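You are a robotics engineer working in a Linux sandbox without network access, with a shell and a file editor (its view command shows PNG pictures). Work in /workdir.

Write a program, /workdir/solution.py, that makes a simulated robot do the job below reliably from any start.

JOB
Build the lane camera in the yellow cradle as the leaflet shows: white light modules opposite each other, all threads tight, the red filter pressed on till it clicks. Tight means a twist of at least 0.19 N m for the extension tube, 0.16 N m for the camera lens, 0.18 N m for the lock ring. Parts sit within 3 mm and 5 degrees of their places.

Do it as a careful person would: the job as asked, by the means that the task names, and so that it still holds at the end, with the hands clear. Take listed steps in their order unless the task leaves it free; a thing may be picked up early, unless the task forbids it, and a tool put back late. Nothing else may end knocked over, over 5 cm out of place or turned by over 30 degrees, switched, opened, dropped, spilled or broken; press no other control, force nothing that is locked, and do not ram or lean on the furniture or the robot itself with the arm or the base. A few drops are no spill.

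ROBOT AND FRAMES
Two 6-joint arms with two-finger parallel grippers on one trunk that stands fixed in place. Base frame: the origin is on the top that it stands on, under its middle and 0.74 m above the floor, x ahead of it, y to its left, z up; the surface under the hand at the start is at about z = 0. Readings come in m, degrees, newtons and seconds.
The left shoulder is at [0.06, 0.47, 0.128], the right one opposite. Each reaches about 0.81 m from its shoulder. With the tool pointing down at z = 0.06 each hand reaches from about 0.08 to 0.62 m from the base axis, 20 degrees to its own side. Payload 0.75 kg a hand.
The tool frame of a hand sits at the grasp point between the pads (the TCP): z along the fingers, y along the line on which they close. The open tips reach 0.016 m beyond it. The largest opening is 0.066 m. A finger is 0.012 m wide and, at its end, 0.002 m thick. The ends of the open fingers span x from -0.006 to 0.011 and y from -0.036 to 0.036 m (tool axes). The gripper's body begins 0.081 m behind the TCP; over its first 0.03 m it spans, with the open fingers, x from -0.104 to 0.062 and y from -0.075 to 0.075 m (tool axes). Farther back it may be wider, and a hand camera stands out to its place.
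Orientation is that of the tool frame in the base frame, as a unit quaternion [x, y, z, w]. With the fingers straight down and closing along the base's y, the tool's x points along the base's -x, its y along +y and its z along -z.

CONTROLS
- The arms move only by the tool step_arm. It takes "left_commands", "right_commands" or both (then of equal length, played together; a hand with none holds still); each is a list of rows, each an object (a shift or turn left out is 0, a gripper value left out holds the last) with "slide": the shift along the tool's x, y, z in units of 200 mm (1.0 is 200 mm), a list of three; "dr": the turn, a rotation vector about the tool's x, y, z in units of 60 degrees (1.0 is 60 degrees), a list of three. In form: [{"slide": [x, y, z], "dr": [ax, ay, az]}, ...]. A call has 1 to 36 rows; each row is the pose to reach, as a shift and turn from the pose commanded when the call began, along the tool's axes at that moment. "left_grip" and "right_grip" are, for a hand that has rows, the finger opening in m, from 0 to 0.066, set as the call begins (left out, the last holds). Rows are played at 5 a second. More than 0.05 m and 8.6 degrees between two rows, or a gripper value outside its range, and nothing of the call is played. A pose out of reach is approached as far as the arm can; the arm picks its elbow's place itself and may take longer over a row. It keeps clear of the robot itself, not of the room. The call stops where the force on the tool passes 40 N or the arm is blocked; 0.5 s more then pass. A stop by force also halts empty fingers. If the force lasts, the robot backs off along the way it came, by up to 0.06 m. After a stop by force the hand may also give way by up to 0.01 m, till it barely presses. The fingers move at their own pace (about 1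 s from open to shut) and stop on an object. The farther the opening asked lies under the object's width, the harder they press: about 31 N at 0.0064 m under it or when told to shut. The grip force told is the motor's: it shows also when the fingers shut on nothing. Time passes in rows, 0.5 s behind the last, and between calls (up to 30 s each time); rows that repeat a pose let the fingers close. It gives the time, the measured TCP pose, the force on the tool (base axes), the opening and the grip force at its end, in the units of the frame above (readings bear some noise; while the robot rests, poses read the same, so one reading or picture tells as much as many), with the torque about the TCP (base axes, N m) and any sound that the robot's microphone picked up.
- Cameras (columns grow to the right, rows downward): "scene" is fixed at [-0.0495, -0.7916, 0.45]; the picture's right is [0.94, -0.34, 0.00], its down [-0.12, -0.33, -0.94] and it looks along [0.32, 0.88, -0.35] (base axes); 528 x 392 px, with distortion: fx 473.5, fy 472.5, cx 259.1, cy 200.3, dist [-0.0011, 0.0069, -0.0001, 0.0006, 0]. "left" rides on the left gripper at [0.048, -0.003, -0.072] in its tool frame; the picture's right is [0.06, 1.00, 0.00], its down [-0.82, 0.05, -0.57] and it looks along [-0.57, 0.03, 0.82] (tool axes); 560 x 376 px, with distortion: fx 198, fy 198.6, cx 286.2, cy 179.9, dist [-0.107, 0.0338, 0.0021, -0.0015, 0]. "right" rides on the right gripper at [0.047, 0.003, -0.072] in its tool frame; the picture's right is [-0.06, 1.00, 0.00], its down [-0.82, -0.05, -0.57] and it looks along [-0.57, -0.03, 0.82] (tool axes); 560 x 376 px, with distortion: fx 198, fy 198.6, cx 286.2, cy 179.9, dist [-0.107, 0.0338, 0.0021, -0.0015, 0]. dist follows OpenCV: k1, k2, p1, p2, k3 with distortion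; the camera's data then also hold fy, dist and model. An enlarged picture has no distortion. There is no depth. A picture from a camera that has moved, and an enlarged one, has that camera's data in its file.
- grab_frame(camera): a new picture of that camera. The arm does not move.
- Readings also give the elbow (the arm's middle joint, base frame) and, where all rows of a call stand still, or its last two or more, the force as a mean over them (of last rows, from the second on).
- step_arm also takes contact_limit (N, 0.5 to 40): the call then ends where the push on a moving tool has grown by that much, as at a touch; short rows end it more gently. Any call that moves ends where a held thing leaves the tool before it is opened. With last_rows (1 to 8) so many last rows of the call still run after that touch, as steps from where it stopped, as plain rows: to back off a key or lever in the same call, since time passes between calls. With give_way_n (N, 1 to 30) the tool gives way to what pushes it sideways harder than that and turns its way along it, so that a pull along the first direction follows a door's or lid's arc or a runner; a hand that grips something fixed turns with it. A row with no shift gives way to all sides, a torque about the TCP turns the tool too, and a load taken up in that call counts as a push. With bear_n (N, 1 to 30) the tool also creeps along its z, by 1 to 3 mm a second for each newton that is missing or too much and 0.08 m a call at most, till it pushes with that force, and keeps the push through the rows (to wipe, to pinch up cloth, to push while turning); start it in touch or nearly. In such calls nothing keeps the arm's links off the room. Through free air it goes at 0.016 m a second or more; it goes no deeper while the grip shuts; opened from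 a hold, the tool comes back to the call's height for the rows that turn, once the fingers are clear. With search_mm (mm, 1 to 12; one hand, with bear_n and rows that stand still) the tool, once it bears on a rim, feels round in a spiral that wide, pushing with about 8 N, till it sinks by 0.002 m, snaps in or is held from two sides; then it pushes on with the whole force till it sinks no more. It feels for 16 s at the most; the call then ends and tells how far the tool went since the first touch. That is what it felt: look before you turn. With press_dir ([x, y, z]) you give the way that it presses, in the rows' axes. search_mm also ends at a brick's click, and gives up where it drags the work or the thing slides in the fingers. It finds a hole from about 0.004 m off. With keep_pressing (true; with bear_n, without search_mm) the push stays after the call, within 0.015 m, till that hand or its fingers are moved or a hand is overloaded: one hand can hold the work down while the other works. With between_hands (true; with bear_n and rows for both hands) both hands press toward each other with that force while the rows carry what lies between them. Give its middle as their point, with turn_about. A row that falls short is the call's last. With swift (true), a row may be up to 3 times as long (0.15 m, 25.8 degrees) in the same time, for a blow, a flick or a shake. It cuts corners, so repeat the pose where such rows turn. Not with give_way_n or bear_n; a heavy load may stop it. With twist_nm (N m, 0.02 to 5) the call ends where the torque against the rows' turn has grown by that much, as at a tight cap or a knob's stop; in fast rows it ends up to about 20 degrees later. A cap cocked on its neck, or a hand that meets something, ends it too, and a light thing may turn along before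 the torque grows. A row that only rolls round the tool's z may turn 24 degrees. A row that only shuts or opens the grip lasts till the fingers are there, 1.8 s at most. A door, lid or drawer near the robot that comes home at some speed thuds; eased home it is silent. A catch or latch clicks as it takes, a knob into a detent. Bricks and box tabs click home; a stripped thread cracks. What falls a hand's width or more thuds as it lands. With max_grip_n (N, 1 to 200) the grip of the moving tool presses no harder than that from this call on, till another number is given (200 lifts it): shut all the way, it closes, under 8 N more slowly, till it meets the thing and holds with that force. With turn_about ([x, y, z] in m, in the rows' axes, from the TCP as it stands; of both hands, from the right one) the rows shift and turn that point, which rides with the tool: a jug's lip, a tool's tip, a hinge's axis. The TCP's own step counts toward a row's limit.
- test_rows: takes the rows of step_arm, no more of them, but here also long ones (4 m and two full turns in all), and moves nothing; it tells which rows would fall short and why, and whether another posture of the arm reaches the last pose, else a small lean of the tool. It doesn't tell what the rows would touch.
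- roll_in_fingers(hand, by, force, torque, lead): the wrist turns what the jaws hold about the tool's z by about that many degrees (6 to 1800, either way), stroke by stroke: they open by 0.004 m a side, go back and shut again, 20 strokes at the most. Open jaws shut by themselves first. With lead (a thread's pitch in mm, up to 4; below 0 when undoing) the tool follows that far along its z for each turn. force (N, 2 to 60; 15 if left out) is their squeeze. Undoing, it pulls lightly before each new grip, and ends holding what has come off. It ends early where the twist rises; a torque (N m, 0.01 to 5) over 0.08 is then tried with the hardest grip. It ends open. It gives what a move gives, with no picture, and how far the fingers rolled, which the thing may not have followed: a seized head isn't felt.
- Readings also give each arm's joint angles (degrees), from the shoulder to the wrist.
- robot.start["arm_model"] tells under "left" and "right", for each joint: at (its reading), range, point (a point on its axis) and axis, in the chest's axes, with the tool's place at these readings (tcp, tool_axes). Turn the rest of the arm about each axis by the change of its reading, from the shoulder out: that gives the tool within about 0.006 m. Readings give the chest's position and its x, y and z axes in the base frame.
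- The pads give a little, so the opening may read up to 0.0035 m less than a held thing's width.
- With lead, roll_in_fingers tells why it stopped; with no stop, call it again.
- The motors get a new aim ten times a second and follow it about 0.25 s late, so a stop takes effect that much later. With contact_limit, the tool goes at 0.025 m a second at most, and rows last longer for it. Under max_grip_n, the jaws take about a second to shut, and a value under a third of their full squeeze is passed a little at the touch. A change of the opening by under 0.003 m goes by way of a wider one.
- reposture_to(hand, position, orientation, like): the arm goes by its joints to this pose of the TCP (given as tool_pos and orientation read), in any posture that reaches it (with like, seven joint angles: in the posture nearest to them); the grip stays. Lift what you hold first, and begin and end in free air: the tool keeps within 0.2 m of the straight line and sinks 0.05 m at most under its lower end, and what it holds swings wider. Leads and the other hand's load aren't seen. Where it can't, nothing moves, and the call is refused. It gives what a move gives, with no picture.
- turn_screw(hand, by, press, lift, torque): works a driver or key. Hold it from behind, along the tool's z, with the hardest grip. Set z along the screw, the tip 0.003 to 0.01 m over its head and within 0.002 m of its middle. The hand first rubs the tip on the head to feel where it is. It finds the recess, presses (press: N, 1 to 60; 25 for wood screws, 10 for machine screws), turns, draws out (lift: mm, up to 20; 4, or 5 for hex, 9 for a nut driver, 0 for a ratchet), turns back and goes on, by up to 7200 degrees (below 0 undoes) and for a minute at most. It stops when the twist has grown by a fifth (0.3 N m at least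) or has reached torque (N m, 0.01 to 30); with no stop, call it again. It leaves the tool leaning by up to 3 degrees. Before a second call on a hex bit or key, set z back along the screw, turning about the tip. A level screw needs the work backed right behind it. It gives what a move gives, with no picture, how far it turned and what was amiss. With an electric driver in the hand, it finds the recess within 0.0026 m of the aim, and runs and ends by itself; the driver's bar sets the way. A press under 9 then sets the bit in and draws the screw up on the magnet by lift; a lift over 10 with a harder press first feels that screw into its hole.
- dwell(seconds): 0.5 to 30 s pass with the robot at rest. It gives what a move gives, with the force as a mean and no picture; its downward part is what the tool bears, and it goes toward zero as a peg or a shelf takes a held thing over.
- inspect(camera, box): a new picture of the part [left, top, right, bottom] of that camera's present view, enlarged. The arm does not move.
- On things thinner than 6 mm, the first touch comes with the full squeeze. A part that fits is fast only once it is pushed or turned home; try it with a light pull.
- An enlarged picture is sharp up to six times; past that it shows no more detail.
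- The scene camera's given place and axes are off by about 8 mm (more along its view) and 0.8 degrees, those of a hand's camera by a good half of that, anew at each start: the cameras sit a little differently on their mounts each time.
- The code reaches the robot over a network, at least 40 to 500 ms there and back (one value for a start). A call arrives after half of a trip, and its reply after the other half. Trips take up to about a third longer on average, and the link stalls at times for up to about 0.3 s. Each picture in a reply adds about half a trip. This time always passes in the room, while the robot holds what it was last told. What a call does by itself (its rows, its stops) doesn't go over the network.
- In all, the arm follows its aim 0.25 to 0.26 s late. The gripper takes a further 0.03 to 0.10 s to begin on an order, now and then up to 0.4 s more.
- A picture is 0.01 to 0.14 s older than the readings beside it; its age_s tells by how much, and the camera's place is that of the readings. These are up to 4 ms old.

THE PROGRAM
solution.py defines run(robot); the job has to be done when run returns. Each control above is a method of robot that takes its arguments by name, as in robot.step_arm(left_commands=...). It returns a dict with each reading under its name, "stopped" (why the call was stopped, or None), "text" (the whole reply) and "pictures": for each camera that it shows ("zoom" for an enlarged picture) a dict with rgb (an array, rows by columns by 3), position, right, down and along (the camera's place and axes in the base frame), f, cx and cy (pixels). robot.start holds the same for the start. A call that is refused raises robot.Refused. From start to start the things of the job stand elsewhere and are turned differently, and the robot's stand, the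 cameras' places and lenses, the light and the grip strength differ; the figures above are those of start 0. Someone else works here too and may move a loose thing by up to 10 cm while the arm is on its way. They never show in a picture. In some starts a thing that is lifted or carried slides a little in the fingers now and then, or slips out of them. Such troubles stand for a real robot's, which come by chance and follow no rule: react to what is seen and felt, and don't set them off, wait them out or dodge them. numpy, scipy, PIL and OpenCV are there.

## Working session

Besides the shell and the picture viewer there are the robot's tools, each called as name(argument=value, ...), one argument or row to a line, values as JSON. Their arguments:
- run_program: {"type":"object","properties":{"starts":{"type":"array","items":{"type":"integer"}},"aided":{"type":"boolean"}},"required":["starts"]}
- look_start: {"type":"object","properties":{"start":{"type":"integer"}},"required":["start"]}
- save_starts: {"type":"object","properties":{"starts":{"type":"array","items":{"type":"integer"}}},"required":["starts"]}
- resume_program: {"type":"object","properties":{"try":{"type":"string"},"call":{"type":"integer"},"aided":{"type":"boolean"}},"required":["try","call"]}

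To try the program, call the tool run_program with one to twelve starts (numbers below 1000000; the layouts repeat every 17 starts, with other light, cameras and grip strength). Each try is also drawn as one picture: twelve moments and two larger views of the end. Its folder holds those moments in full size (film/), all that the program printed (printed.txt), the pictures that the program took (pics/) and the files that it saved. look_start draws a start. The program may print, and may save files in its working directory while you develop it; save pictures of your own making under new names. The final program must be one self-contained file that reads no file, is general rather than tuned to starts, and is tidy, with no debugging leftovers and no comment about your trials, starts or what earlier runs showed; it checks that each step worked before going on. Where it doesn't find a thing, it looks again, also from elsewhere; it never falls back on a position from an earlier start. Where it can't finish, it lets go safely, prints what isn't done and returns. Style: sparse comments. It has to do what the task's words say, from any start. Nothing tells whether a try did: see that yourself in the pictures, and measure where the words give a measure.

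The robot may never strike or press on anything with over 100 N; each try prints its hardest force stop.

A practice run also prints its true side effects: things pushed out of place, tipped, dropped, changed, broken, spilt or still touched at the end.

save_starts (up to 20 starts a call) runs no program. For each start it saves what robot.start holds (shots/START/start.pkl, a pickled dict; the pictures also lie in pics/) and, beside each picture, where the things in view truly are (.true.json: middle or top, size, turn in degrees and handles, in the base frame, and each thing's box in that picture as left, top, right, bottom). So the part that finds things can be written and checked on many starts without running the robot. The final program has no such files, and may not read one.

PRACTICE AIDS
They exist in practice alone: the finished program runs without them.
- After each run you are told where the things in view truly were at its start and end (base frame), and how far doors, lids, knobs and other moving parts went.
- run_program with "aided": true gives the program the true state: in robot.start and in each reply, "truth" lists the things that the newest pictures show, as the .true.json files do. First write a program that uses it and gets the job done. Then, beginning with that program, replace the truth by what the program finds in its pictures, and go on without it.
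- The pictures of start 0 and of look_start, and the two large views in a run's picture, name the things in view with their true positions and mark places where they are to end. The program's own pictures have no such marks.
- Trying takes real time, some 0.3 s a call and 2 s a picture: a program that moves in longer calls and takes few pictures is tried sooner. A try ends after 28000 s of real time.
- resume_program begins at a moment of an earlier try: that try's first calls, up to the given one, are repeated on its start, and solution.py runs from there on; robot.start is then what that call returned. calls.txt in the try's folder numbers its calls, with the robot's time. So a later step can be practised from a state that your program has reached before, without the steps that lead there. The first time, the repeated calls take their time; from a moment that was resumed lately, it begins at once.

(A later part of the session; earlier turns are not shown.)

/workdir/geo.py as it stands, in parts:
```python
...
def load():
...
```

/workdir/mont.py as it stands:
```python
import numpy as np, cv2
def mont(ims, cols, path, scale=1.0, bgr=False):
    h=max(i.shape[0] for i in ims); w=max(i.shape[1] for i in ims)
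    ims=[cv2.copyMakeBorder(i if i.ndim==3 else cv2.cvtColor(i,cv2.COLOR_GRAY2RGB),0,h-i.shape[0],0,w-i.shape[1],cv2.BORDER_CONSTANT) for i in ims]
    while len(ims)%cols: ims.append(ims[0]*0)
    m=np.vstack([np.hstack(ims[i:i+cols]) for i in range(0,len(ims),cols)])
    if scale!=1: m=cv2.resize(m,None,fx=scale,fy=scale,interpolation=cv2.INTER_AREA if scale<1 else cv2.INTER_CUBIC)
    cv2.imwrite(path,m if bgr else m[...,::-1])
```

View /workdir/tmp/a.png

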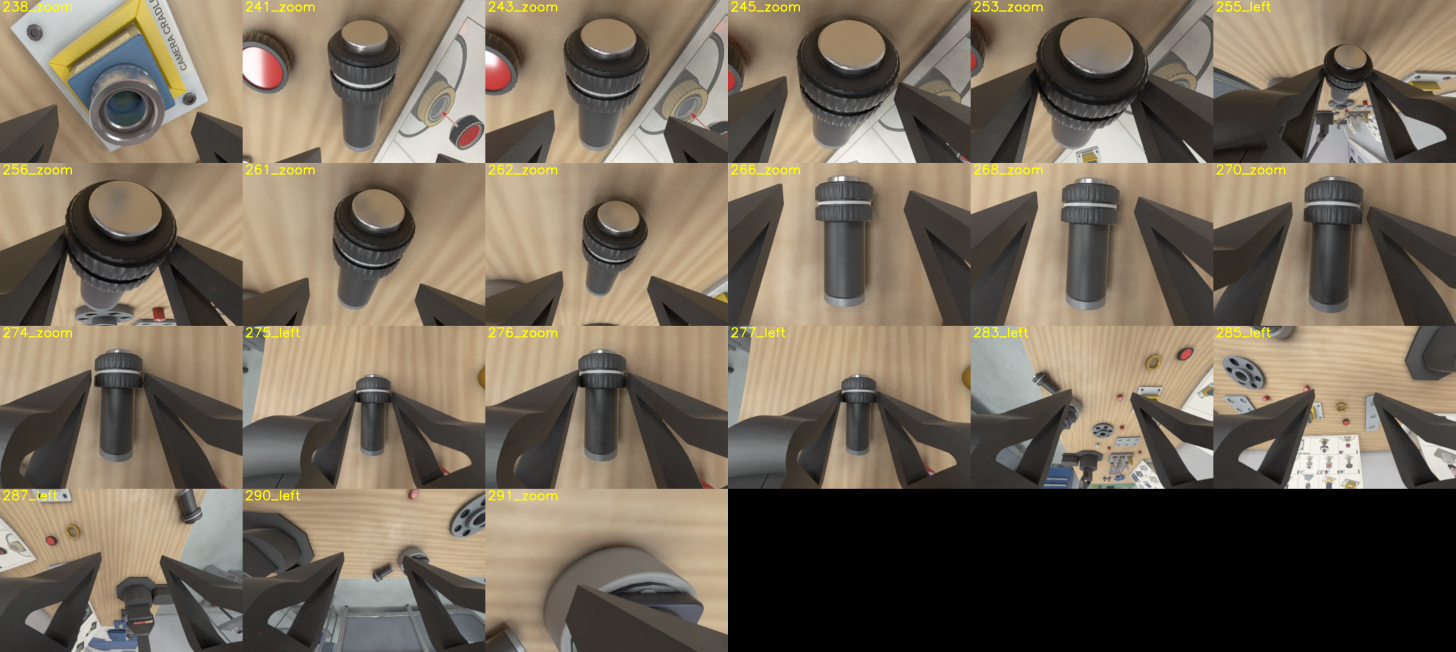

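```bash
cd /workdir && grep -n "def blobs" -A32 solution.py; grep -n "def trunk" -A16 solution.py; grep -n "def hold_pose" -A60 solution.py; grep -n "def stance" -A40 solution.py; sed -n 478,512p solution.py
```

```text
1083:def blobs(view, masks):
1084-    """Pixel outlines of whatever stands on the bench, could be one of the things, and isn't known yet."""
1085-    square, background = np.ones((3, 3), np.uint8), masks['bare'] | masks['part'] | masks['plate']
1086-    inside = cv2.erode(np.pad(view.clear[1:-1, 1:-1], 1).astype(np.uint8), square, iterations=2) > 0
1087-
1088-    def split(mask):
1089-        mask = cv2.morphologyEx(mask.astype(np.uint8), cv2.MORPH_CLOSE, square)
1090-        labels, n = ndimage.label(cv2.morphologyEx(mask, cv2.MORPH_OPEN, square))
1091-        for k in range(1, n + 1):
1092-            if (labels == k).sum() > 20:
1093-                yield labels == k
1094-
1095-    def outline(mask):
1096-        rim = (cv2.dilate(mask.astype(np.uint8), square, iterations=2) > 0) & ~mask
1097-        uv = cv2.convexHull(np.argwhere(mask)[:, ::-1].astype(np.int32))[:, 0].astype(float)
1098-        X = view.on_plane(uv, 0.01)
1099-        x, y, _ = X.mean(0)
1100-        width = np.linalg.norm(X[:, None] - X, axis=2).max()
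1101-        apart = background[rim].mean() > 0.35 and inside[rim].mean() > 0.7
1102-        near = 0 < x < 0.66 and abs(y) < 0.66 and trunk(X).min() > -0.01
1103-        return [(width, uv)] if apart and near and 0.012 < width < 0.27 else []
1104-    found = []
1105-    for mask in split(inside & ~background):
1106-        found += outline(mask) or [blob for part in split(mask & ~masks['pale']) for blob in outline(part)]
1107-    return [uv for _, uv in sorted(found, key=lambda blob: -blob[0])]
1108-
1109-
1110-def rests(kind, p, fallen):
1111-    """The ways in which a thing may rest at p, each as a list of poses."""
1112-    shape = SHAPES[kind]
1113-    step = max(2.5 * MM / shape.radius, 0.12)
1114-    ways = [[frame(p, rotz(a)) for a in (np.arange(0, 2 * np.pi / shape.fold, step) if shape.fold else [0])]]
1115-    if fallen and kind in SMALL + ('body', 'lens'):
969:def trunk(X):
970-    """Distance from the robot's post and from the feet of its arms."""
971-    lean = np.maximum(X[:, 2] - 0.08, 0) * 0.3
972-    post = np.hypot(X[:, 0] + lean, X[:, 1]) - np.where(X[:, 2] < 0.11, 0.05, 0.035)
973-    foot = np.hypot(X[:, 0] - 0.06, np.abs(X[:, 1]) - 0.47)
974-    return np.min([post, np.maximum(foot - 0.1, X[:, 2] - 0.16)], axis=0)
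975-
976-
977-def laden(arm, width=None):
978-    """The hand's points together with those of what it holds."""
979-    points, needs = hand_cloud(arm.width if width is None else width)
980-    if arm.held is None:
981-        return points, needs
982-    load = apply(arm.held.local, arm.held.shape.points[::3])
983-    return np.vstack([points, load]), np.r_[needs, np.zeros(len(load))]
984-
985-
912:def hold_pose(kind, T, yaw, pitch=0.0, lean=0.0):
913-    """The tool's pose round a part that rests at T; yaw is rounded to what the part allows."""
914-    part = PARTS[kind]
915-    if lying(T):
916-        R = expm(lean * T[:3, 2]) @ down(UP, yaw + wrap(bearing(T[:3, 2]) - yaw, np.pi), pitch)[:3, :3]
917-        return frame(apply(T, part.waist * MM * UP), R) @ frame([-0.003, 0, -0.0096])
918-    if not upright(T):
919-        return down(apply(T, min(part.waist, part.height - 10.5) * MM * UP), yaw, pitch) @ frame([-0.003, 0, -0.0096])
920-    if kind == 'body':
921-        yaw += wrap(bearing(T[:3, 0]) - yaw, np.pi / 2)
922-    tool = down(apply(T, (part.tips + 4 + (kind not in COLOURS) * 4 * abs(np.sin(pitch))) * MM * UP), yaw, pitch)
923-    if T[2, 2] < np.cos(np.radians(3)):
924-        tool = frame(tool[:3, 3], align(UP, T[:3, 2]) @ tool[:3, :3])
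925-    return tool @ frame([0 if kind in TIGHT and not pitch else -0.003, 0, -0.0116])
926-
927-
928-def carry_pose(local, foot, yaw, axis=UP):
929-    """The tool's pose, heading for yaw, that brings a part held at local to foot with its axis along axis."""
930-    R = down(foot, yaw)[:3, :3]
931-    R = expm(R[:, 1] * np.arctan2(np.cross(R @ local[:3, 2], axis) @ R[:, 1], (R @ local[:3, 2]) @ axis)) @ R
932-    R = align(R @ local[:3, 2], axis) @ R
933-    return frame(foot - R @ local[:3, 3], R)
934-
935-
936-def headroom(kind, T):
937-    """How far the tool rises from its hold till the finger tips are well over the part."""
938-    part = PARTS[kind]
939-    return ((part.half + 6 if lying(T) else part.height - part.tips * upright(T)) + 12) * MM
940-
941-
942-class Room:
943-    """What an arm has to keep clear of: placed shapes, and other things as distance functions."""
944-
945-    def __init__(self, solids, fixed):
946-        self.solids, self.fixed = [(shape, inv(T)) for shape, T in solids], fixed
947-        self.middles = np.reshape([apply(T, shape.middle) for shape, T in solids], (-1, 3))
948-        self.radii = np.array([shape.radius for shape, _ in solids])
949-
950-    def distance(self, X):
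951-        return np.minimum(self.aside(X), X[:, 2])
952-
953-    def aside(self, X):
954-        """Distance from everything but the bench's top."""
955-        d = cdist(self.middles, X) - self.radii[:, None]
956-        for k in np.flatnonzero(d.min(1) < 0.03):
957-            shape, back = self.solids[k]
958-            d[k] = shape.distance(apply(back, X))
959-        return np.vstack([d] + [f(X) for f in self.fixed]).min(0)
960-
961-    def gap(self, arm, q, hand):
962-        """The least spare room round the hand (points and their needs) and the forearm."""
963-        points, needs = hand
964-        joints = arm.chain.forward(q)[1]
965-        links = np.linspace(joints[2], joints[4], 7)[1:]
966-        return min((self.distance(apply(arm.pose(q), points)) - needs).min(), self.distance(links).min() - 0.045)
967-
968-
969-def trunk(X):
970-    """Distance from the robot's post and from the feet of its arms."""
971-    lean = np.maximum(X[:, 2] - 0.08, 0) * 0.3
972-    post = np.hypot(X[:, 0] + lean, X[:, 1]) - np.where(X[:, 2] < 0.11, 0.05, 0.035)
1029:def stance(arm, poses, kind, room, rise, slack=0.0):
1030-    """The cost and key of the best of the poses {key: T} to stand at with open fingers and rise from, or None."""
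1031-    points, needs = hand_cloud(opening(kind))
1032-    needs, upper, options = needs - slack, points[:, 2] < 0.008, []
1033-    for key, T in poses.items():
1034-        stretch = max(arm.stretch(T), arm.stretch(frame(rise * UP) @ T))
1035-        if stretch < 0.602:
1036-            options.append((0.15 * arm.guess(T)[5] ** 2 + 3 * (1 + T[2, 2]) + np.exp((stretch - 0.595) / 0.012), key))
1037-    best = None
1038-    for cost, key in sorted(options, key=lambda o: o[0]):
1039-        if best and cost > best[0] - 0.1:
1040-            break
1041-        X = apply(poses[key], points)
1042-        gaps = room.distance(X) - needs
1043-        if gaps.min() < -MM or gaps[upper].min() < 0:
1044-            continue
1045-        over = room.distance(np.vstack([X[upper] + k * rise * UP for k in (0.5, 1)])) - np.tile(needs[upper], 2)
1046-        gap = min(gaps[upper].min(), over.min())
1047-        cost += 3 * np.exp(-gap / 0.006)
1048-        q = arm.posture(poses[key]) if gap > 0 and not (best and cost > best[0]) else None
1049-        if q is not None and room.gap(arm, q, (points, needs)) >= -MM and arm.reaches(frame(rise * UP) @ poses[key]):
1050-            best = cheapest([(cost + 2 * q[3] ** 2, key)] + [best] * bool(best))
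1051-    return best
1052-
1053-
1054-def tints(view):
1055-    """Redness, yellowness and lightness of each pixel, on a log scale."""
1056-    c = np.log(cv2.GaussianBlur(view.rgb.astype(np.float32), (0, 0), 0.8) + 6)
1057-    return np.dstack([c[..., 0] - c[..., 1], c[..., 1] - c[..., 2], c.mean(2)])
1058-
1059-
1060-def bench_tint(view):
1061-    """The commonest tint of the bench before the robot."""
1062-    uv = view.project(np.array([(x, y, 0) for x in np.arange(0.08, 0.42, 0.005) for y in np.arange(-0.4, 0.4, 0.005)]))
1063-    found = view.at(tints(view), uv[view.sees(uv)])
1064-    return np.median(found[found[:, 2] > np.median(found[:, 2]) - 0.5], axis=0)
1065-
1066-
1067-def colours(view, wood):
1068-    """Masks of the bare bench and of a few plain colours."""
1069-    tint = tints(view)

# Sizes in mm: height; the finger tips' height over the foot, half the width held there, and the height that is held
# when the part lies; the part that it goes on, its foot's height on that one, how far it slides home, how much of that
# it has to be screwed or pressed, and its play.
Part = namedtuple('Part', 'name height tips half waist base seat entry fast play')
PARTS = {
    'body': Part('camera body', 52, 28, 22, 28, 'cradle', 8, 20.2, 0, 0.5),
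    'tube': Part('extension tube', 23, 9, 17, 13, 'body', 47.3, 4.9, 2.4, 0.15),
    'lens': Part('camera lens', 88, 10, 21, 26, 'tube', 17.7, 5.3, 2.4, 0.15),
    'housing': Part('ring light housing', 28, 16.5, 22.9, 20, 'lens', 31, 57, 0, 0.3),
    'white': Part('white light module', 22.5, 12.5, 10, 12, 'housing', 5, 8.7, 0, 0.3),
    'red': Part('red light module', 22.5, 12.5, 10, 12, 'housing', 5, 8.7, 0, 0.3),
    'cover': Part('window cover', 15, 6, 23.9, 9, 'lens', 59, 29, 0, 0.7),
    'ring': Part('lock ring', 13, 3.5, 22, 6.5, 'lens', 74, 14, 2.4, 0.3),
    'filter': Part('red filter', 17, 8, 16, 11, 'lens', 82.5, 5.5, 2, 0.2),
}
ORDER = ['body', 'tube', 'lens', 'housing'] + 2 * ['white'] + 4 * ['red'] + ['cover', 'ring', 'filter']
COLOURS = ('white', 'red')
SMALL = COLOURS + ('tube', 'filter')
TIGHT = {'tube': 0.19, 'lens': 0.16, 'ring': 0.18}
THREAD = np.radians(1080)


def finger_edges(width):
    """The straight edges of both fingers, in the tool's frame."""
    s = Shape()
    for side in (-1, 1):
        near, far, up = np.array([[7.85, -0.05, 15.6], [-1.2, -0.1, 15.5], [-12.4, 3.0, -15]]) + [0, width * 500, 0]
        s.line(near * [1, side, 1], far * [1, side, 1], 12).line(far * [1, side, 1], up * [1, side, 1], 24)
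    return s


def finger_hull(width, side, steps=2):
    """Points round one finger, from its tip to its root."""
    tip = np.array([[x, y, 15.6] for x in (-1.2, 3.3, 7.9) for y in (0, 1.5)])
```

```bash
cd /workdir && python3 - <<'E'
import json,cv2,numpy as np
from mont import mont
d='runs/028_start270/pics/'
ims=[]
for n in ['270_zoom','274_zoom','275_left','276_zoom','277_left','283_left','287_left','290_left','294_left']:
    j=json.load(open(d+n+'.json')); print(n,{k:(np.round(v,3).tolist() if k in('position','along','down') else v) for k,v in j.items() if k in('position','along','down')})
    im=cv2.imread(d+n+'.png'); im=cv2.resize((255*(im/255.)**.7).astype('uint8'),(560,376)); cv2.putText(im,n,(5,25),0,1,(0,255,255),2); ims.append(im)
mont(ims,3,'tmp/a.png',1,bgr=True)
E
```

```text
270_zoom {'position': [0.129, 0.111, 0.119], 'down': [0.003, -0.995, -0.097], 'along': [-0.042, 0.097, -0.994]}
274_zoom {'position': [0.13, 0.11, 0.126], 'down': [0.009, -0.994, -0.114], 'along': [-0.046, 0.113, -0.992]}
275_left {'position': [0.13, 0.11, 0.126], 'down': [0.009, -0.994, -0.113], 'along': [-0.046, 0.113, -0.992]}
276_zoom {'position': [0.13, 0.11, 0.127], 'down': [0.009, -0.994, -0.113], 'along': [-0.046, 0.112, -0.993]}
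277_left {'position': [0.13, 0.11, 0.127], 'down': [0.009, -0.994, -0.112], 'along': [-0.046, 0.112, -0.993]}
283_left {'position': [0.118, 0.204, 0.289], 'down': [-0.024, -0.829, 0.559], 'along': [0.038, -0.56, -0.828]}
287_left {'position': [0.117, 0.111, 0.29], 'down': [-0.032, 0.812, 0.582], 'along': [0.045, 0.583, -0.811]}
290_left {'position': [0.166, 0.158, 0.294], 'down': [-0.848, -0.006, 0.53], 'along': [-0.53, 0.008, -0.848]}
294_left {'position': [0.216, 0.09, 0.33], 'down': [0.299, -0.768, 0.566], 'along': [0.262, -0.504, -0.823]}
```

View /workdir/tmp/a.png

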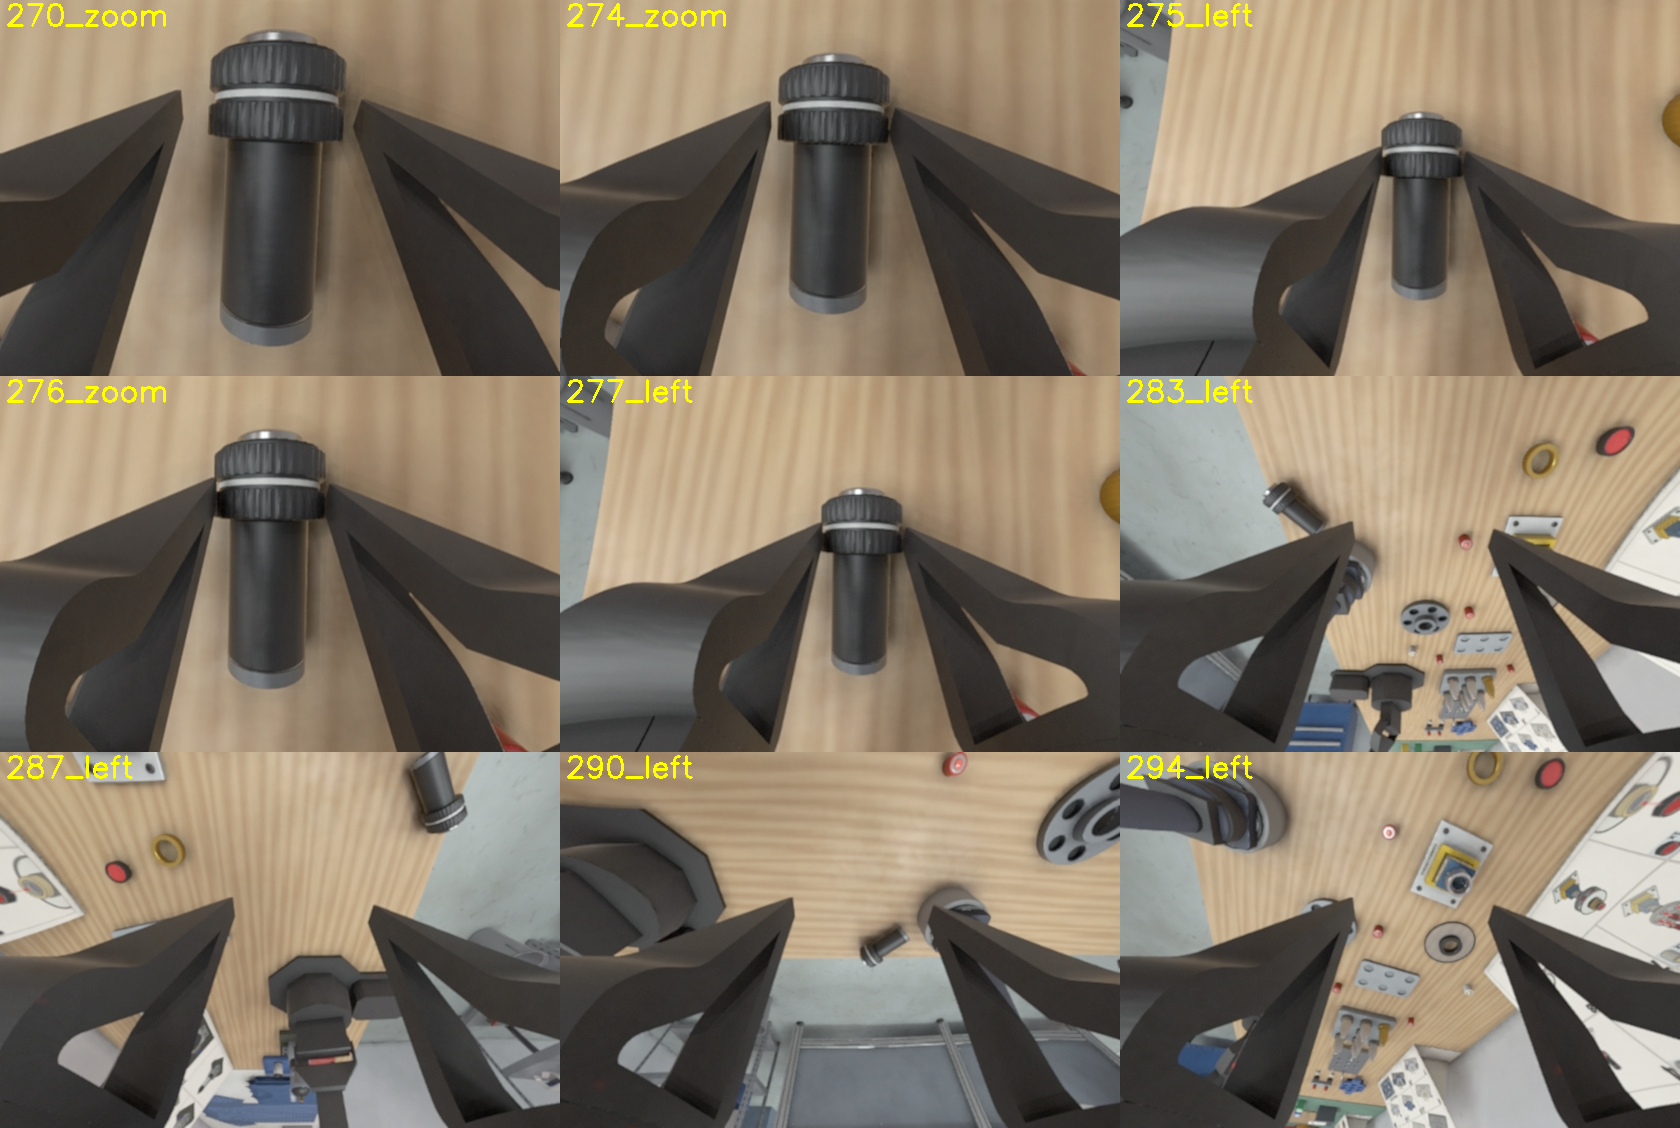

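```bash
cd /workdir && grep -n "def lower" -A26 solution.py; grep -n "def shift" -A14 solution.py; grep -n "def grip" -A12 solution.py; grep -n "def play" -A40 solution.py; grep -n "def hand_cloud" -A30 solution.py; cat fake.py; wc -l tmp/worlds; head -3 tmp/worlds
```

```text
830:    def lower(self, depth):
831-        """Go down till something bears, which is expected after depth."""
832-        for way in (depth + 0.014, 0.014):
833-            if self.shift(-way * UP, step=0.0015, contact_limit=5):
834-                return
835-
836-    def grip(self, width, rows=1, **options):
837-        return self.play([self.q] * rows, grip=width, **options)
838-
839-    def sense(self):
840-        """The sign with which the last joint turns the tool about its z."""
841-        return np.sign(self.chain.axis[5] @ self.chain.tool[:3, 2])
842-
843-    def settle(self, goal, within=0.6 * MM, tries=4, again=True):
844-        """Come down on goal with every joint running the way it does in a descent, until it is met."""
845-        q = self.solve(goal)[0]
846-        up = self.solve(frame(0.006 * UP) @ goal, q)[0] - q
847-        up = np.where(up < 0, -1, 1) * np.maximum(np.abs(up), 3.2 * self.FRICTION)
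848-        for k in range(tries + 2):
849-            e, settled = diff(goal, self.pose()), k or not again
850-            met = np.hypot(*e[:2]) < within and abs(e[2]) < 2 * MM and np.hypot(*e[3:5]) < 0.015
851-            if settled and met or k >= tries and np.linalg.norm(e[:3]) < 4 * MM:
852-                break
853-            aim = q + 0.35 * (self.q - q) * (settled and np.linalg.norm(e[:3]) < 2 * MM)
854-            self.play(self.spaced([aim + up], 0.02) + [aim + up, aim + up / 2, aim])
855-        return diff(goal, self.pose())
856-
822:    def shift(self, d, step=8 * MM, **options):
823-        """Move straight by d from where the tool stands."""
824-        here, path = self.pose(), [self.q]
825-        n = min(int(np.linalg.norm(d) / step) + 1, 36)
826-        for k in range(1, n + 1):
827-            path.append(self.solve(frame(np.multiply(d, k / n)) @ here, path[-1])[0])
828-        return self.play(path[1:], **options)
829-
830-    def lower(self, depth):
831-        """Go down till something bears, which is expected after depth."""
832-        for way in (depth + 0.014, 0.014):
833-            if self.shift(-way * UP, step=0.0015, contact_limit=5):
834-                return
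835-
836-    def grip(self, width, rows=1, **options):
836:    def grip(self, width, rows=1, **options):
837-        return self.play([self.q] * rows, grip=width, **options)
838-
839-    def sense(self):
840-        """The sign with which the last joint turns the tool about its z."""
841-        return np.sign(self.chain.axis[5] @ self.chain.tool[:3, 2])
842-
843-    def settle(self, goal, within=0.6 * MM, tries=4, again=True):
844-        """Come down on goal with every joint running the way it does in a descent, until it is met."""
845-        q = self.solve(goal)[0]
846-        up = self.solve(frame(0.006 * UP) @ goal, q)[0] - q
847-        up = np.where(up < 0, -1, 1) * np.maximum(np.abs(up), 3.2 * self.FRICTION)
848-        for k in range(tries + 2):
769:    def play(self, path, grip=None, **options):
770-        """Pass through the joint positions in path, leading each joint by its friction."""
771-        lean, anchor, leans = self.lean, self.q, []
772-        for q in path:
773-            moved = np.abs(q - anchor) > self.FRICTION + np.radians(0.1)
774-            lean = np.where(moved, np.sign(q - anchor), lean)
775-            anchor = np.where(moved | ((q - anchor) * lean > 0), q, anchor)
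776-            leans.append(lean)
777-        if grip is not None:
778-            options[self.side + '_grip'] = float(np.clip(grip, 0, 0.066))
779-        rows, self.lean = self.rows_for(path, leans), lean
780-        return self.send(rows, **options)
781-
782-    def call(self, rows, **options):
783-        return self.note(self.robot.step_arm(**{self.side + '_commands': rows}, **options))['stopped'] or ''
784-
785-    def send(self, rows, **options):
786-        """Play rows. Tells whether the touch or twist that was asked for ended them; any other mishap raises."""
787-        stopped = self.call(rows, **options)
788-        if self.held and ('left the tool' in stopped or self.width < 0.008):
789-            item = self.held
790-            self.call([{'slide': [0, 0, 0]}] * 4, **{self.side + '_grip': 0.0})
791-            if self.width > 0.012:
792-                self.world.loosen(item, spread((3, 0.5, 6), (1, 8, 1)))
793-            else:
794-                self.held, item.local, item.holder, item.lost = None, item.T, None, True
795-            raise Retry(f'the {PARTS[item.kind].name} has slipped in the fingers')
796-        if stopped and 'asked' not in stopped:
797-            raise Retry(stopped)
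798-        return bool(stopped)
799-
800-    def roll(self, angle, step, **options):
801-        """Turn the tool about its own z, by about step for each row."""
802-        n = min(int(abs(angle) / step) + 1, 36)
803-        return self.send([{'dr': [0, 0, float(np.degrees(angle) / 60 * k / n)]} for k in range(1, n + 1)], **options)
804-
805-    def spaced(self, corners, step):
806-        """Joint positions from the present one through the corners, at most step apart at the tool."""
807-        path = [self.q]
808-        for q in corners:
809-            start = path[-1]
519:def hand_cloud(width):
520-    """Points on the gripper in the tool's frame, and the room that each one needs."""
521-    fingers = np.vstack([finger_hull(width, side, 9) for side in (-1, 1)])
522-    blocks = [((-22, 0, 22), np.linspace(-75, 75, 7), (-70, -95)), ((45, 66), (-14, 14), (-66, -92)),
523-              ((-108, -70, -35), (-26, 0, 26), (-97, -140)), ((-32, 32), (-32, 32), (-120, -160, -200))]
524-    body = np.array([(x, y, z) for xs, ys, zs in blocks for x in xs for y in ys for z in zs]) * MM
525-    return np.vstack([fingers, body]), np.r_[1 * MM + (0.0156 - fingers[:, 2]) * 0.06, np.full(len(body), 9 * MM)]
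526-
527-
528-def lever(r):
529-    """Carries a shift and turn over to a point that lies r away on the same body."""
530-    A = np.eye(6)
531-    A[:3, 3:] = np.cross(r, np.eye(3))
532-    return A
533-
534-
535-def both(R):
536-    return np.kron(np.eye(2), R)
537-
538-
539-def spread(mm, degrees):
540-    """Six standard deviations from those of the shift and of the turn."""
541-    return np.r_[np.broadcast_to(mm, 3) * MM, np.radians(np.broadcast_to(degrees, 3))]
542-
543-
544-class Item:
545-    """A thing on the bench. Its pose is kept in the frame of the hand or the part that holds it, if any."""
546-
547-    def __init__(self, kind, world):
548-        self.kind, self.shape, self.world = kind, SHAPES[kind], world
549-        self.span = world.allot(spread(1, 1))
# dry run of the job logic with a perfect fake robot; python3 fake.py runs/016_start2 ...
import sys,pickle,glob,time,numpy as np
src=''.join(open(f).read() for f in sorted(glob.glob('/workdir/src/[a-z]_*.py')))
exec(compile(src,'src_all','exec'))
open('/workdir/src_all','w').write(src)
np.set_printoptions(precision=0,suppress=True,linewidth=200)
V='-v' in sys.argv
class FakeRobot:
    class Refused(Exception): pass
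    def __init__(s,start): s.start=start; s.state=dict(start); s.calls=0; s.clock=0; s.turned=0; s.qs=[]
    def step_arm(s,**kw):
        side='left' if 'left_commands' in kw else 'right'; rows=kw[side+'_commands']; job=s.job
        arm=[a for a in job.arms if a.side==side][0]; s.calls+=1; assert 1<=len(rows)<=36 and s.calls<3000
        T0=arm.chain.forward(arm.q)[0]; q=arm.q; last=np.eye(4); stopped=None; text=''
        if side+'_grip' in kw:
            w=kw[side+'_grip']
            if w==0:
                tip=apply(T0,np.array([.003,0,.013])); near=sorted([(i.shape.distance(apply(inv(i.T),tip[None]))[0],i) for i in job.world.known() if i.kind in PARTS and not i.fitted],key=lambda a:-a[0]); near=[i for d,i in near if d<.002]
                w=2*PARTS[near[-1].kind].half*MM-.001 if near else 0
            s.state[side+'_width']=w
        for r in rows:
            D=frame(np.array(r.get('slide',[0,0,0]))*.2,expm(np.array(r['dr'])*np.pi/3)); d=diff(D,last); last=D
            if np.linalg.norm(d[:3])>.05 or np.linalg.norm(d[3:])>np.radians(8.6 if 'slide' in r else 24): print('ROW TOO LONG',d*1e3)
            q,miss=arm.chain.inverse(T0@D,q); s.clock+=.2; s.qs.append(q)
            if miss>1e-3: print('MISS',miss)
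            if 'twist_nm' in kw:
                s.turned+=d[5]
                if s.turned>THREAD: stopped='asked'; break
            if 'contact_limit' in kw and arm.held:
                T=arm.chain.forward(q)[0]@arm.held.local; k=arm.held.kind; s.turned=0
                on=T[2,3]>.004 and np.hypot(*(T[:3,3]-job.of('cradle')[0].p)[:2])<.045
                if (T[2,3]<job.seat(k)[2,3]+(PARTS[k].fast+1)*MM) if on else apply(T,arm.held.shape.points)[:,2].min()<.001: stopped='asked'; break
            if 'bear_n' in kw: text='click'
        T=arm.chain.forward(q)[0]; s.clock+=.9
        s.state.update({side+'_tool_pos':T[:3,3],side+'_orientation':Rot.from_matrix(T[:3,:3]).as_quat(),side+'_joint angles':np.degrees(np.insert(q,2,0)),'stopped':stopped,'text':text,'clock':s.clock})
        return dict(s.state)
Arm.FRICTION=Arm.FRICTION*0
class Fake(Job):
    pics=0
    def explore(s):
        items,height=pickle.load(open(s.folder+'/world.pkl','rb'))
        for i,(k,T,lost) in zip(s.world.items,items):
            if not lost: s.world.assign(i,T,spread(1,1))
        c=s.clutter=Clutter.__new__(Clutter); c.grid=np.moveaxis(np.indices(c.COUNT[:2]+(1,)),0,-1)[:,:,0]*c.CELL+c.CORNER; c.height=height
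        c.erase(Room([(i.shape,i.T) for i in s.world.known()],[trunk]).aside); s.wood={a:0 for a in s.arms}
    def look(s,arm,items=(),*a): s.pics+=1; return None,{i:1 for i in items}
    def find_at(s,arm,item,poses,sigma,base,need=0): s.pics+=1; s.world.assign(item,poses[0],sigma); return True
    def study(s,item): pass
    def check_swing(s,*a): pass
    def seek(s,item): raise Impossible('lost '+item.kind)
    def travel(s,arm,T):
        s.robot.qs=[]; lack=0; super().travel(arm,T); room=s.room(); gs=[room.gap(arm,q,laden(arm)) for q in s.robot.qs]; g=min(gs)
        if g<.006: print('   gap',round(g*1e3),'lack',round(lack*1e3),arm.side,T[:3,3]*1e3,arm.held and arm.held.kind,np.array(gs)*1e3,arm.pose(s.robot.qs[np.argmin(gs)])[:3,3]*1e3)
    def pick(s,item,h):
        if V or h.angles[1] or h.angles[2] or h.cost>1.5: print(' pick',item.kind,item.p*1e3,h.arm.side,round(h.cost,1),np.degrees(h.angles))
        super().pick(item,h)
    def set_down(s,arm,foot,yaw,axis=UP,sure=True):
        print('  down',arm.held.kind,foot*1e3,axis); super().set_down(arm,foot,yaw,axis)
def make(folder):
    r=FakeRobot(pickle.load(open(folder+'/data.pkl','rb'))[0] if glob.glob(folder+'/data.pkl') else pickle.load(open('runs/006_start9/data.pkl','rb'))[0]); j=r.job=Fake(r); j.folder=folder; return j
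if __name__=='__main__':
  for folder in [a for a in sys.argv[1:] if a[0]!='-']:
    print('=====',folder); t=time.time(); j=make(folder)
    try: j.build()
    except (Impossible,Retry) as e: print('FAIL',repr(e))
    j.finish(); print('cpu',round(time.time()-t),'calls',j.robot.calls,'clock',round(j.robot.clock),'pics',j.pics)
44 tmp/worlds
runs/019_start17
runs/019_start19
runs/019_start20
```

```bash
cd /workdir && cat exp_drop.py | head -70; cat mk.py; cat ed.py; grep -n "def posture" -A22 solution.py; grep -n "def stretch" -A8 solution.py; grep -n "def reaches" -A8 solution.py;  grep -n "def guess" -A16 solution.py; grep -n "def route" -A40 solution.py; sed -n 1066,1082p solution.py; sed -n 1110,1130p solution.py
```

```text
class Dev(DevBench,Job):
    def grab(s,item):
        for _ in range(6):
            if item.lost:
                s.unfound.clear(); raise Retry('not to be seen')
            holds=s.holds(item.kind,item.T,s.room([item]),[0]) if upright(item.T) else []
            if holds:
                s.pick(item,holds[0]); return holds[0].arm
            s.relocate(item,s.arms)
        raise Retry('still out of reach')
    def regain(s,kind,item):
        arm=s.grab(item); log('   TRUTH held',s.true(item)); s.put_aside(arm)
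    def drop(s,kind,item,rng):
        arm=s.grab(item)
        z={'body':8,'tube':55,'lens':73,'housing':104,'white':109,'red':109,'cover':132,'ring':147,'filter':156}[kind]+PARTS[kind].entry+25
        goal=carry_pose(item.local,s.of('cradle')[0].p+z*MM*UP,bearing(-arm.pose()[:3,0]))
        q=arm.posture(goal,0)
        if q is None: q=raised(arm,arm.q,z*MM+.02)
        s.rise_clear(arm,[arm.width])
        path=arm.spaced(route(arm,q,s.room(),min(z*MM+.02,.17)),.03); s.parked.discard(arm)
        k=int(rng.integers(2,max(3,int(len(path)*.75))))
        arm.follow(path[:k]); log('DROP',kind,item.p*1e3,k,len(path))
        arm.held=None; local=item.T
        arm.play((path[k:]+[path[-1]]*2)[:2],grip=arm.width+.008)
        item.local,item.holder,item.lost=item.T,None,True
        arm.grip(0.0,4)
        if not getattr(s,'fake',0): s.robot.dwell(seconds=1)
    def build(s):
        s.explore()
        rng=np.random.default_rng(int(abs(s.robot.start['left_tool_pos'][0])*1e4)+int(abs(s.robot.start['right_tool_pos'][1])*1e4))
        others=list(rng.permutation(['tube','filter','ring','lens','body','tube','filter','cover','filter']))
        kinds=['red',others[0],'white',others[1],'red',others[2],'white',others[3]]
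        used=[]
        for kind in kinds:
            if s.robot.t>1000: break
            items=[i for i in s.of(kind) if not i.lost and i not in used]
            if not items: continue
            item=min(items,key=lambda i:s.flat('red',i.p,i)+rng.random()); used.append(item); t=s.robot.t
            try:
                s.persist(s.drop,kind,item,rng)
                s.persist(s.regain,kind,item); print('OK',kind,round(s.robot.t-t)); log('RESULT OK',kind)
            except (Impossible,Retry) as e:
                print('FAILED',kind,e); log('RESULT FAILED',kind,e)
                if item.lost: s.world.items.remove(item); item.local=frame([9,9,0]); s.world.items.append(item); item.lost=False
    def persist(s,action,*args):
        if action.__name__=='regain': 
            n=[0]
            def a(*x):
                n[0]+=1
                if n[0]>4 or (n[0]>2 and args[1].lost): raise Impossible('stop')
                return action(*x)
            return super().persist(a,*args)
        return super().persist(action,*args)
HARD=1700
TIME_LIMIT=1300
Job=Dev
_run=run
def run(robot):
    try: _run(robot)
    finally: pickle.dump((robot.start,LOG),open('data.pkl','wb')); print('cpu',round(time.process_time()))
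import sys,glob
src=''.join(open(f).read() for f in sorted(glob.glob('src/[a-z]_*.py')))
if len(sys.argv)>1: src+=open('dbg.py').read()+open(sys.argv[1]).read()
open('solution.py','w').write(src); compile(src,'solution.py','exec')
import os; os.chdir('/workdir')
def sub(f,a,b,n=1):
    s=open(f).read(); assert s.count(a)>=1,(f,a); open(f,'w').write(s.replace(a,b) if n==0 else s.replace(a,b,n))
def between(f,a,b,new):
    s=open(f).read(); i=s.index(a); j=s.index(b,i) if b else len(s); open(f,'w').write(s[:i]+new+s[j:])
750:    def posture(self, T, bend=15):
751-        """The natural joint readings for the tool pose T, or None if it is out of reach or bends the wrist too little."""
752-        if self.stretch(T) > 0.62:
753-            return None
754-        q, miss = self.solve(T, self.guess(T))
755-        room = np.minimum(q - self.chain.range[:, 0], self.chain.range[:, 1] - q)
756-        return q if miss < 1e-4 and room.min() > np.radians(5) and q[4] > np.radians(bend) else None
757-
758-    def reaches(self, T):
759-        return self.stretch(T) < 0.602 and self.posture(T, 0) is not None
760-
761-    def stretch(self, T):
762-        return np.linalg.norm(apply(T, np.array([0, 0, -0.2])) - self.shoulder - self.errors[6:9] - self.errors[18:21])
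763-
764-    def rows_for(self, path, lean):
765-        back = inv(self.chain.forward(self.q + self.lean * self.FRICTION)[0])
766-        steps = [back @ self.chain.forward(q + s * self.FRICTION)[0] for q, s in zip(path, lean)]
767-        return [{'slide': (d[:3, 3] / 0.2).tolist(), 'dr': (logm(d[:3, :3]) / np.radians(60)).tolist()} for d in steps]
768-
769-    def play(self, path, grip=None, **options):
770-        """Pass through the joint positions in path, leading each joint by its friction."""
771-        lean, anchor, leans = self.lean, self.q, []
772-        for q in path:
761:    def stretch(self, T):
762-        return np.linalg.norm(apply(T, np.array([0, 0, -0.2])) - self.shoulder - self.errors[6:9] - self.errors[18:21])
763-
764-    def rows_for(self, path, lean):
765-        back = inv(self.chain.forward(self.q + self.lean * self.FRICTION)[0])
766-        steps = [back @ self.chain.forward(q + s * self.FRICTION)[0] for q, s in zip(path, lean)]
767-        return [{'slide': (d[:3, 3] / 0.2).tolist(), 'dr': (logm(d[:3, :3]) / np.radians(60)).tolist()} for d in steps]
768-
769-    def play(self, path, grip=None, **options):
758:    def reaches(self, T):
759-        return self.stretch(T) < 0.602 and self.posture(T, 0) is not None
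760-
761-    def stretch(self, T):
762-        return np.linalg.norm(apply(T, np.array([0, 0, -0.2])) - self.shoulder - self.errors[6:9] - self.errors[18:21])
763-
764-    def rows_for(self, path, lean):
765-        back = inv(self.chain.forward(self.q + self.lean * self.FRICTION)[0])
766-        steps = [back @ self.chain.forward(q + s * self.FRICTION)[0] for q, s in zip(path, lean)]
739:    def guess(self, T):
740-        """The starting posture, swung and rolled towards the tool pose T."""
741-        def bearings(pose):
742-            wrist = apply(pose, np.array([0, 0, -0.2])) - self.shoulder
743-            return np.array([np.arctan2(wrist[1], wrist[0]), np.arctan2(-pose[0, 1], pose[1, 1])])
744-        swing, yaw = wrap(bearings(T) - bearings(self.chain.tool))
745-        q = self.chain.at.copy()
746-        q[0] += swing * np.sign(self.chain.axis[0, 2])
747-        q[5] = wrap(q[5] + (yaw - swing) * np.sign(self.chain.axis[5, 2]))
748-        return q
749-
750-    def posture(self, T, bend=15):
751-        """The natural joint readings for the tool pose T, or None if it is out of reach or bends the wrist too little."""
752-        if self.stretch(T) > 0.62:
753-            return None
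754-        q, miss = self.solve(T, self.guess(T))
755-        room = np.minimum(q - self.chain.range[:, 0], self.chain.range[:, 1] - q)
998:def route(arm, goal, room, low=0.0):
999-    """Joint positions that lead to goal by the lowest way with room to spare, or else by the roomiest."""
1000-    hand = laden(arm)
1001-    ends = [(arm.pose(q)[:3, 3], room.gap(arm, q, hand)) for q in (arm.q, goal)]
1002-    low = max(low, min(p[2] for p, _ in ends))
1003-    best = (np.inf, None)
1004-    for tuck in (False, True):
1005-        for z in np.arange(low, 0.31, 0.025):
1006-            corners = [raised(arm, arm.q, z), raised(arm, goal, z), goal]
1007-            if tuck:
1008-                middle = (corners[0] + corners[1]) / 2
1009-                T = arm.pose(middle)
1010-                corners.insert(1, arm.solve(frame(-0.12 * unit((T[:3, 3] - arm.shoulder) * [1, 1, 0])) @ T, middle)[0])
1011-            lack = 0.0
1012-            for q in arm.spaced(corners, 0.015):
1013-                here = arm.pose(q)[:3, 3]
1014-                need = min([0.025] + [gap - MM + 0.25 * np.linalg.norm((here - p)[:2]) for p, gap in ends])
1015-                lack = max(lack, need - room.gap(arm, q, hand))
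1016-                if lack >= best[0]:
1017-                    break
1018-            if lack < best[0]:
1019-                best = (lack, corners)
1020-            if lack <= 0:
1021-                return corners
1022-    return best[1]
1023-
1024-
1025-def cheapest(options):
1026-    return min((o for o in options if o[0] < np.inf), key=lambda o: o[0], default=None)
1027-
1028-
1029-def stance(arm, poses, kind, room, rise, slack=0.0):
1030-    """The cost and key of the best of the poses {key: T} to stand at with open fingers and rise from, or None."""
1031-    points, needs = hand_cloud(opening(kind))
1032-    needs, upper, options = needs - slack, points[:, 2] < 0.008, []
1033-    for key, T in poses.items():
1034-        stretch = max(arm.stretch(T), arm.stretch(frame(rise * UP) @ T))
1035-        if stretch < 0.602:
1036-            options.append((0.15 * arm.guess(T)[5] ** 2 + 3 * (1 + T[2, 2]) + np.exp((stretch - 0.595) / 0.012), key))
1037-    best = None
1038-    for cost, key in sorted(options, key=lambda o: o[0]):

def colours(view, wood):
    """Masks of the bare bench and of a few plain colours."""
    tint = tints(view)
    red, yellow, light = np.moveaxis(tint, 2, 0)

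    def like(reference, slack):
        d = tint - reference
        return (np.hypot(d[..., 0] / 0.06, d[..., 1] / 0.09) < slack) & (d[..., 2] > -0.65 * slack) & view.clear
    first = like(wood, 1.3).astype(np.float32)
    size = (int(view.f[0] / 8) * 2 + 1,) * 2
    local = (cv2.blur(tint * first[..., None], size) + 0.05 * wood) / (cv2.blur(first, size)[..., None] + 0.05)
    return dict(bare=like(local, 1.0), red=red > 0.42, yellow=(yellow > 0.5) & (red < 0.42),
                blue=(red < -0.15) & (yellow < -0.15), dark=light < wood[2] - 0.8,
                pale=(light > wood[2] - 0.3) & (red < 0.1) & (yellow < 0.15))


def rests(kind, p, fallen):
    """The ways in which a thing may rest at p, each as a list of poses."""
    shape = SHAPES[kind]
    step = max(2.5 * MM / shape.radius, 0.12)
    ways = [[frame(p, rotz(a)) for a in (np.arange(0, 2 * np.pi / shape.fold, step) if shape.fold else [0])]]
    if fallen and kind in SMALL + ('body', 'lens'):
        level = frame(PARTS[kind].half * MM * UP, expm([0, np.pi / 2, 0])) @ frame(-shape.middle)
        ways.append([frame(p, rotz(a)) @ level for a in np.arange(0, 2 * np.pi, step)])
    if fallen and kind in SMALL:
        ways.append([resting(kind, p, -UP)])
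    return ways


def rest_sigma(T, flat, mm=20):
    """How far a thing that rests at about T may be from there; flat if it has the bare bench to itself."""
    if lying(T):
        return spread((mm, mm, 4), (5, 5, 10))
    return spread((mm, mm, 0.2), (0.3, 0.3, 10)) if flat else spread((mm, mm, 4), (4, 4, 10))


def appearance(view, masks, shape, T):
```

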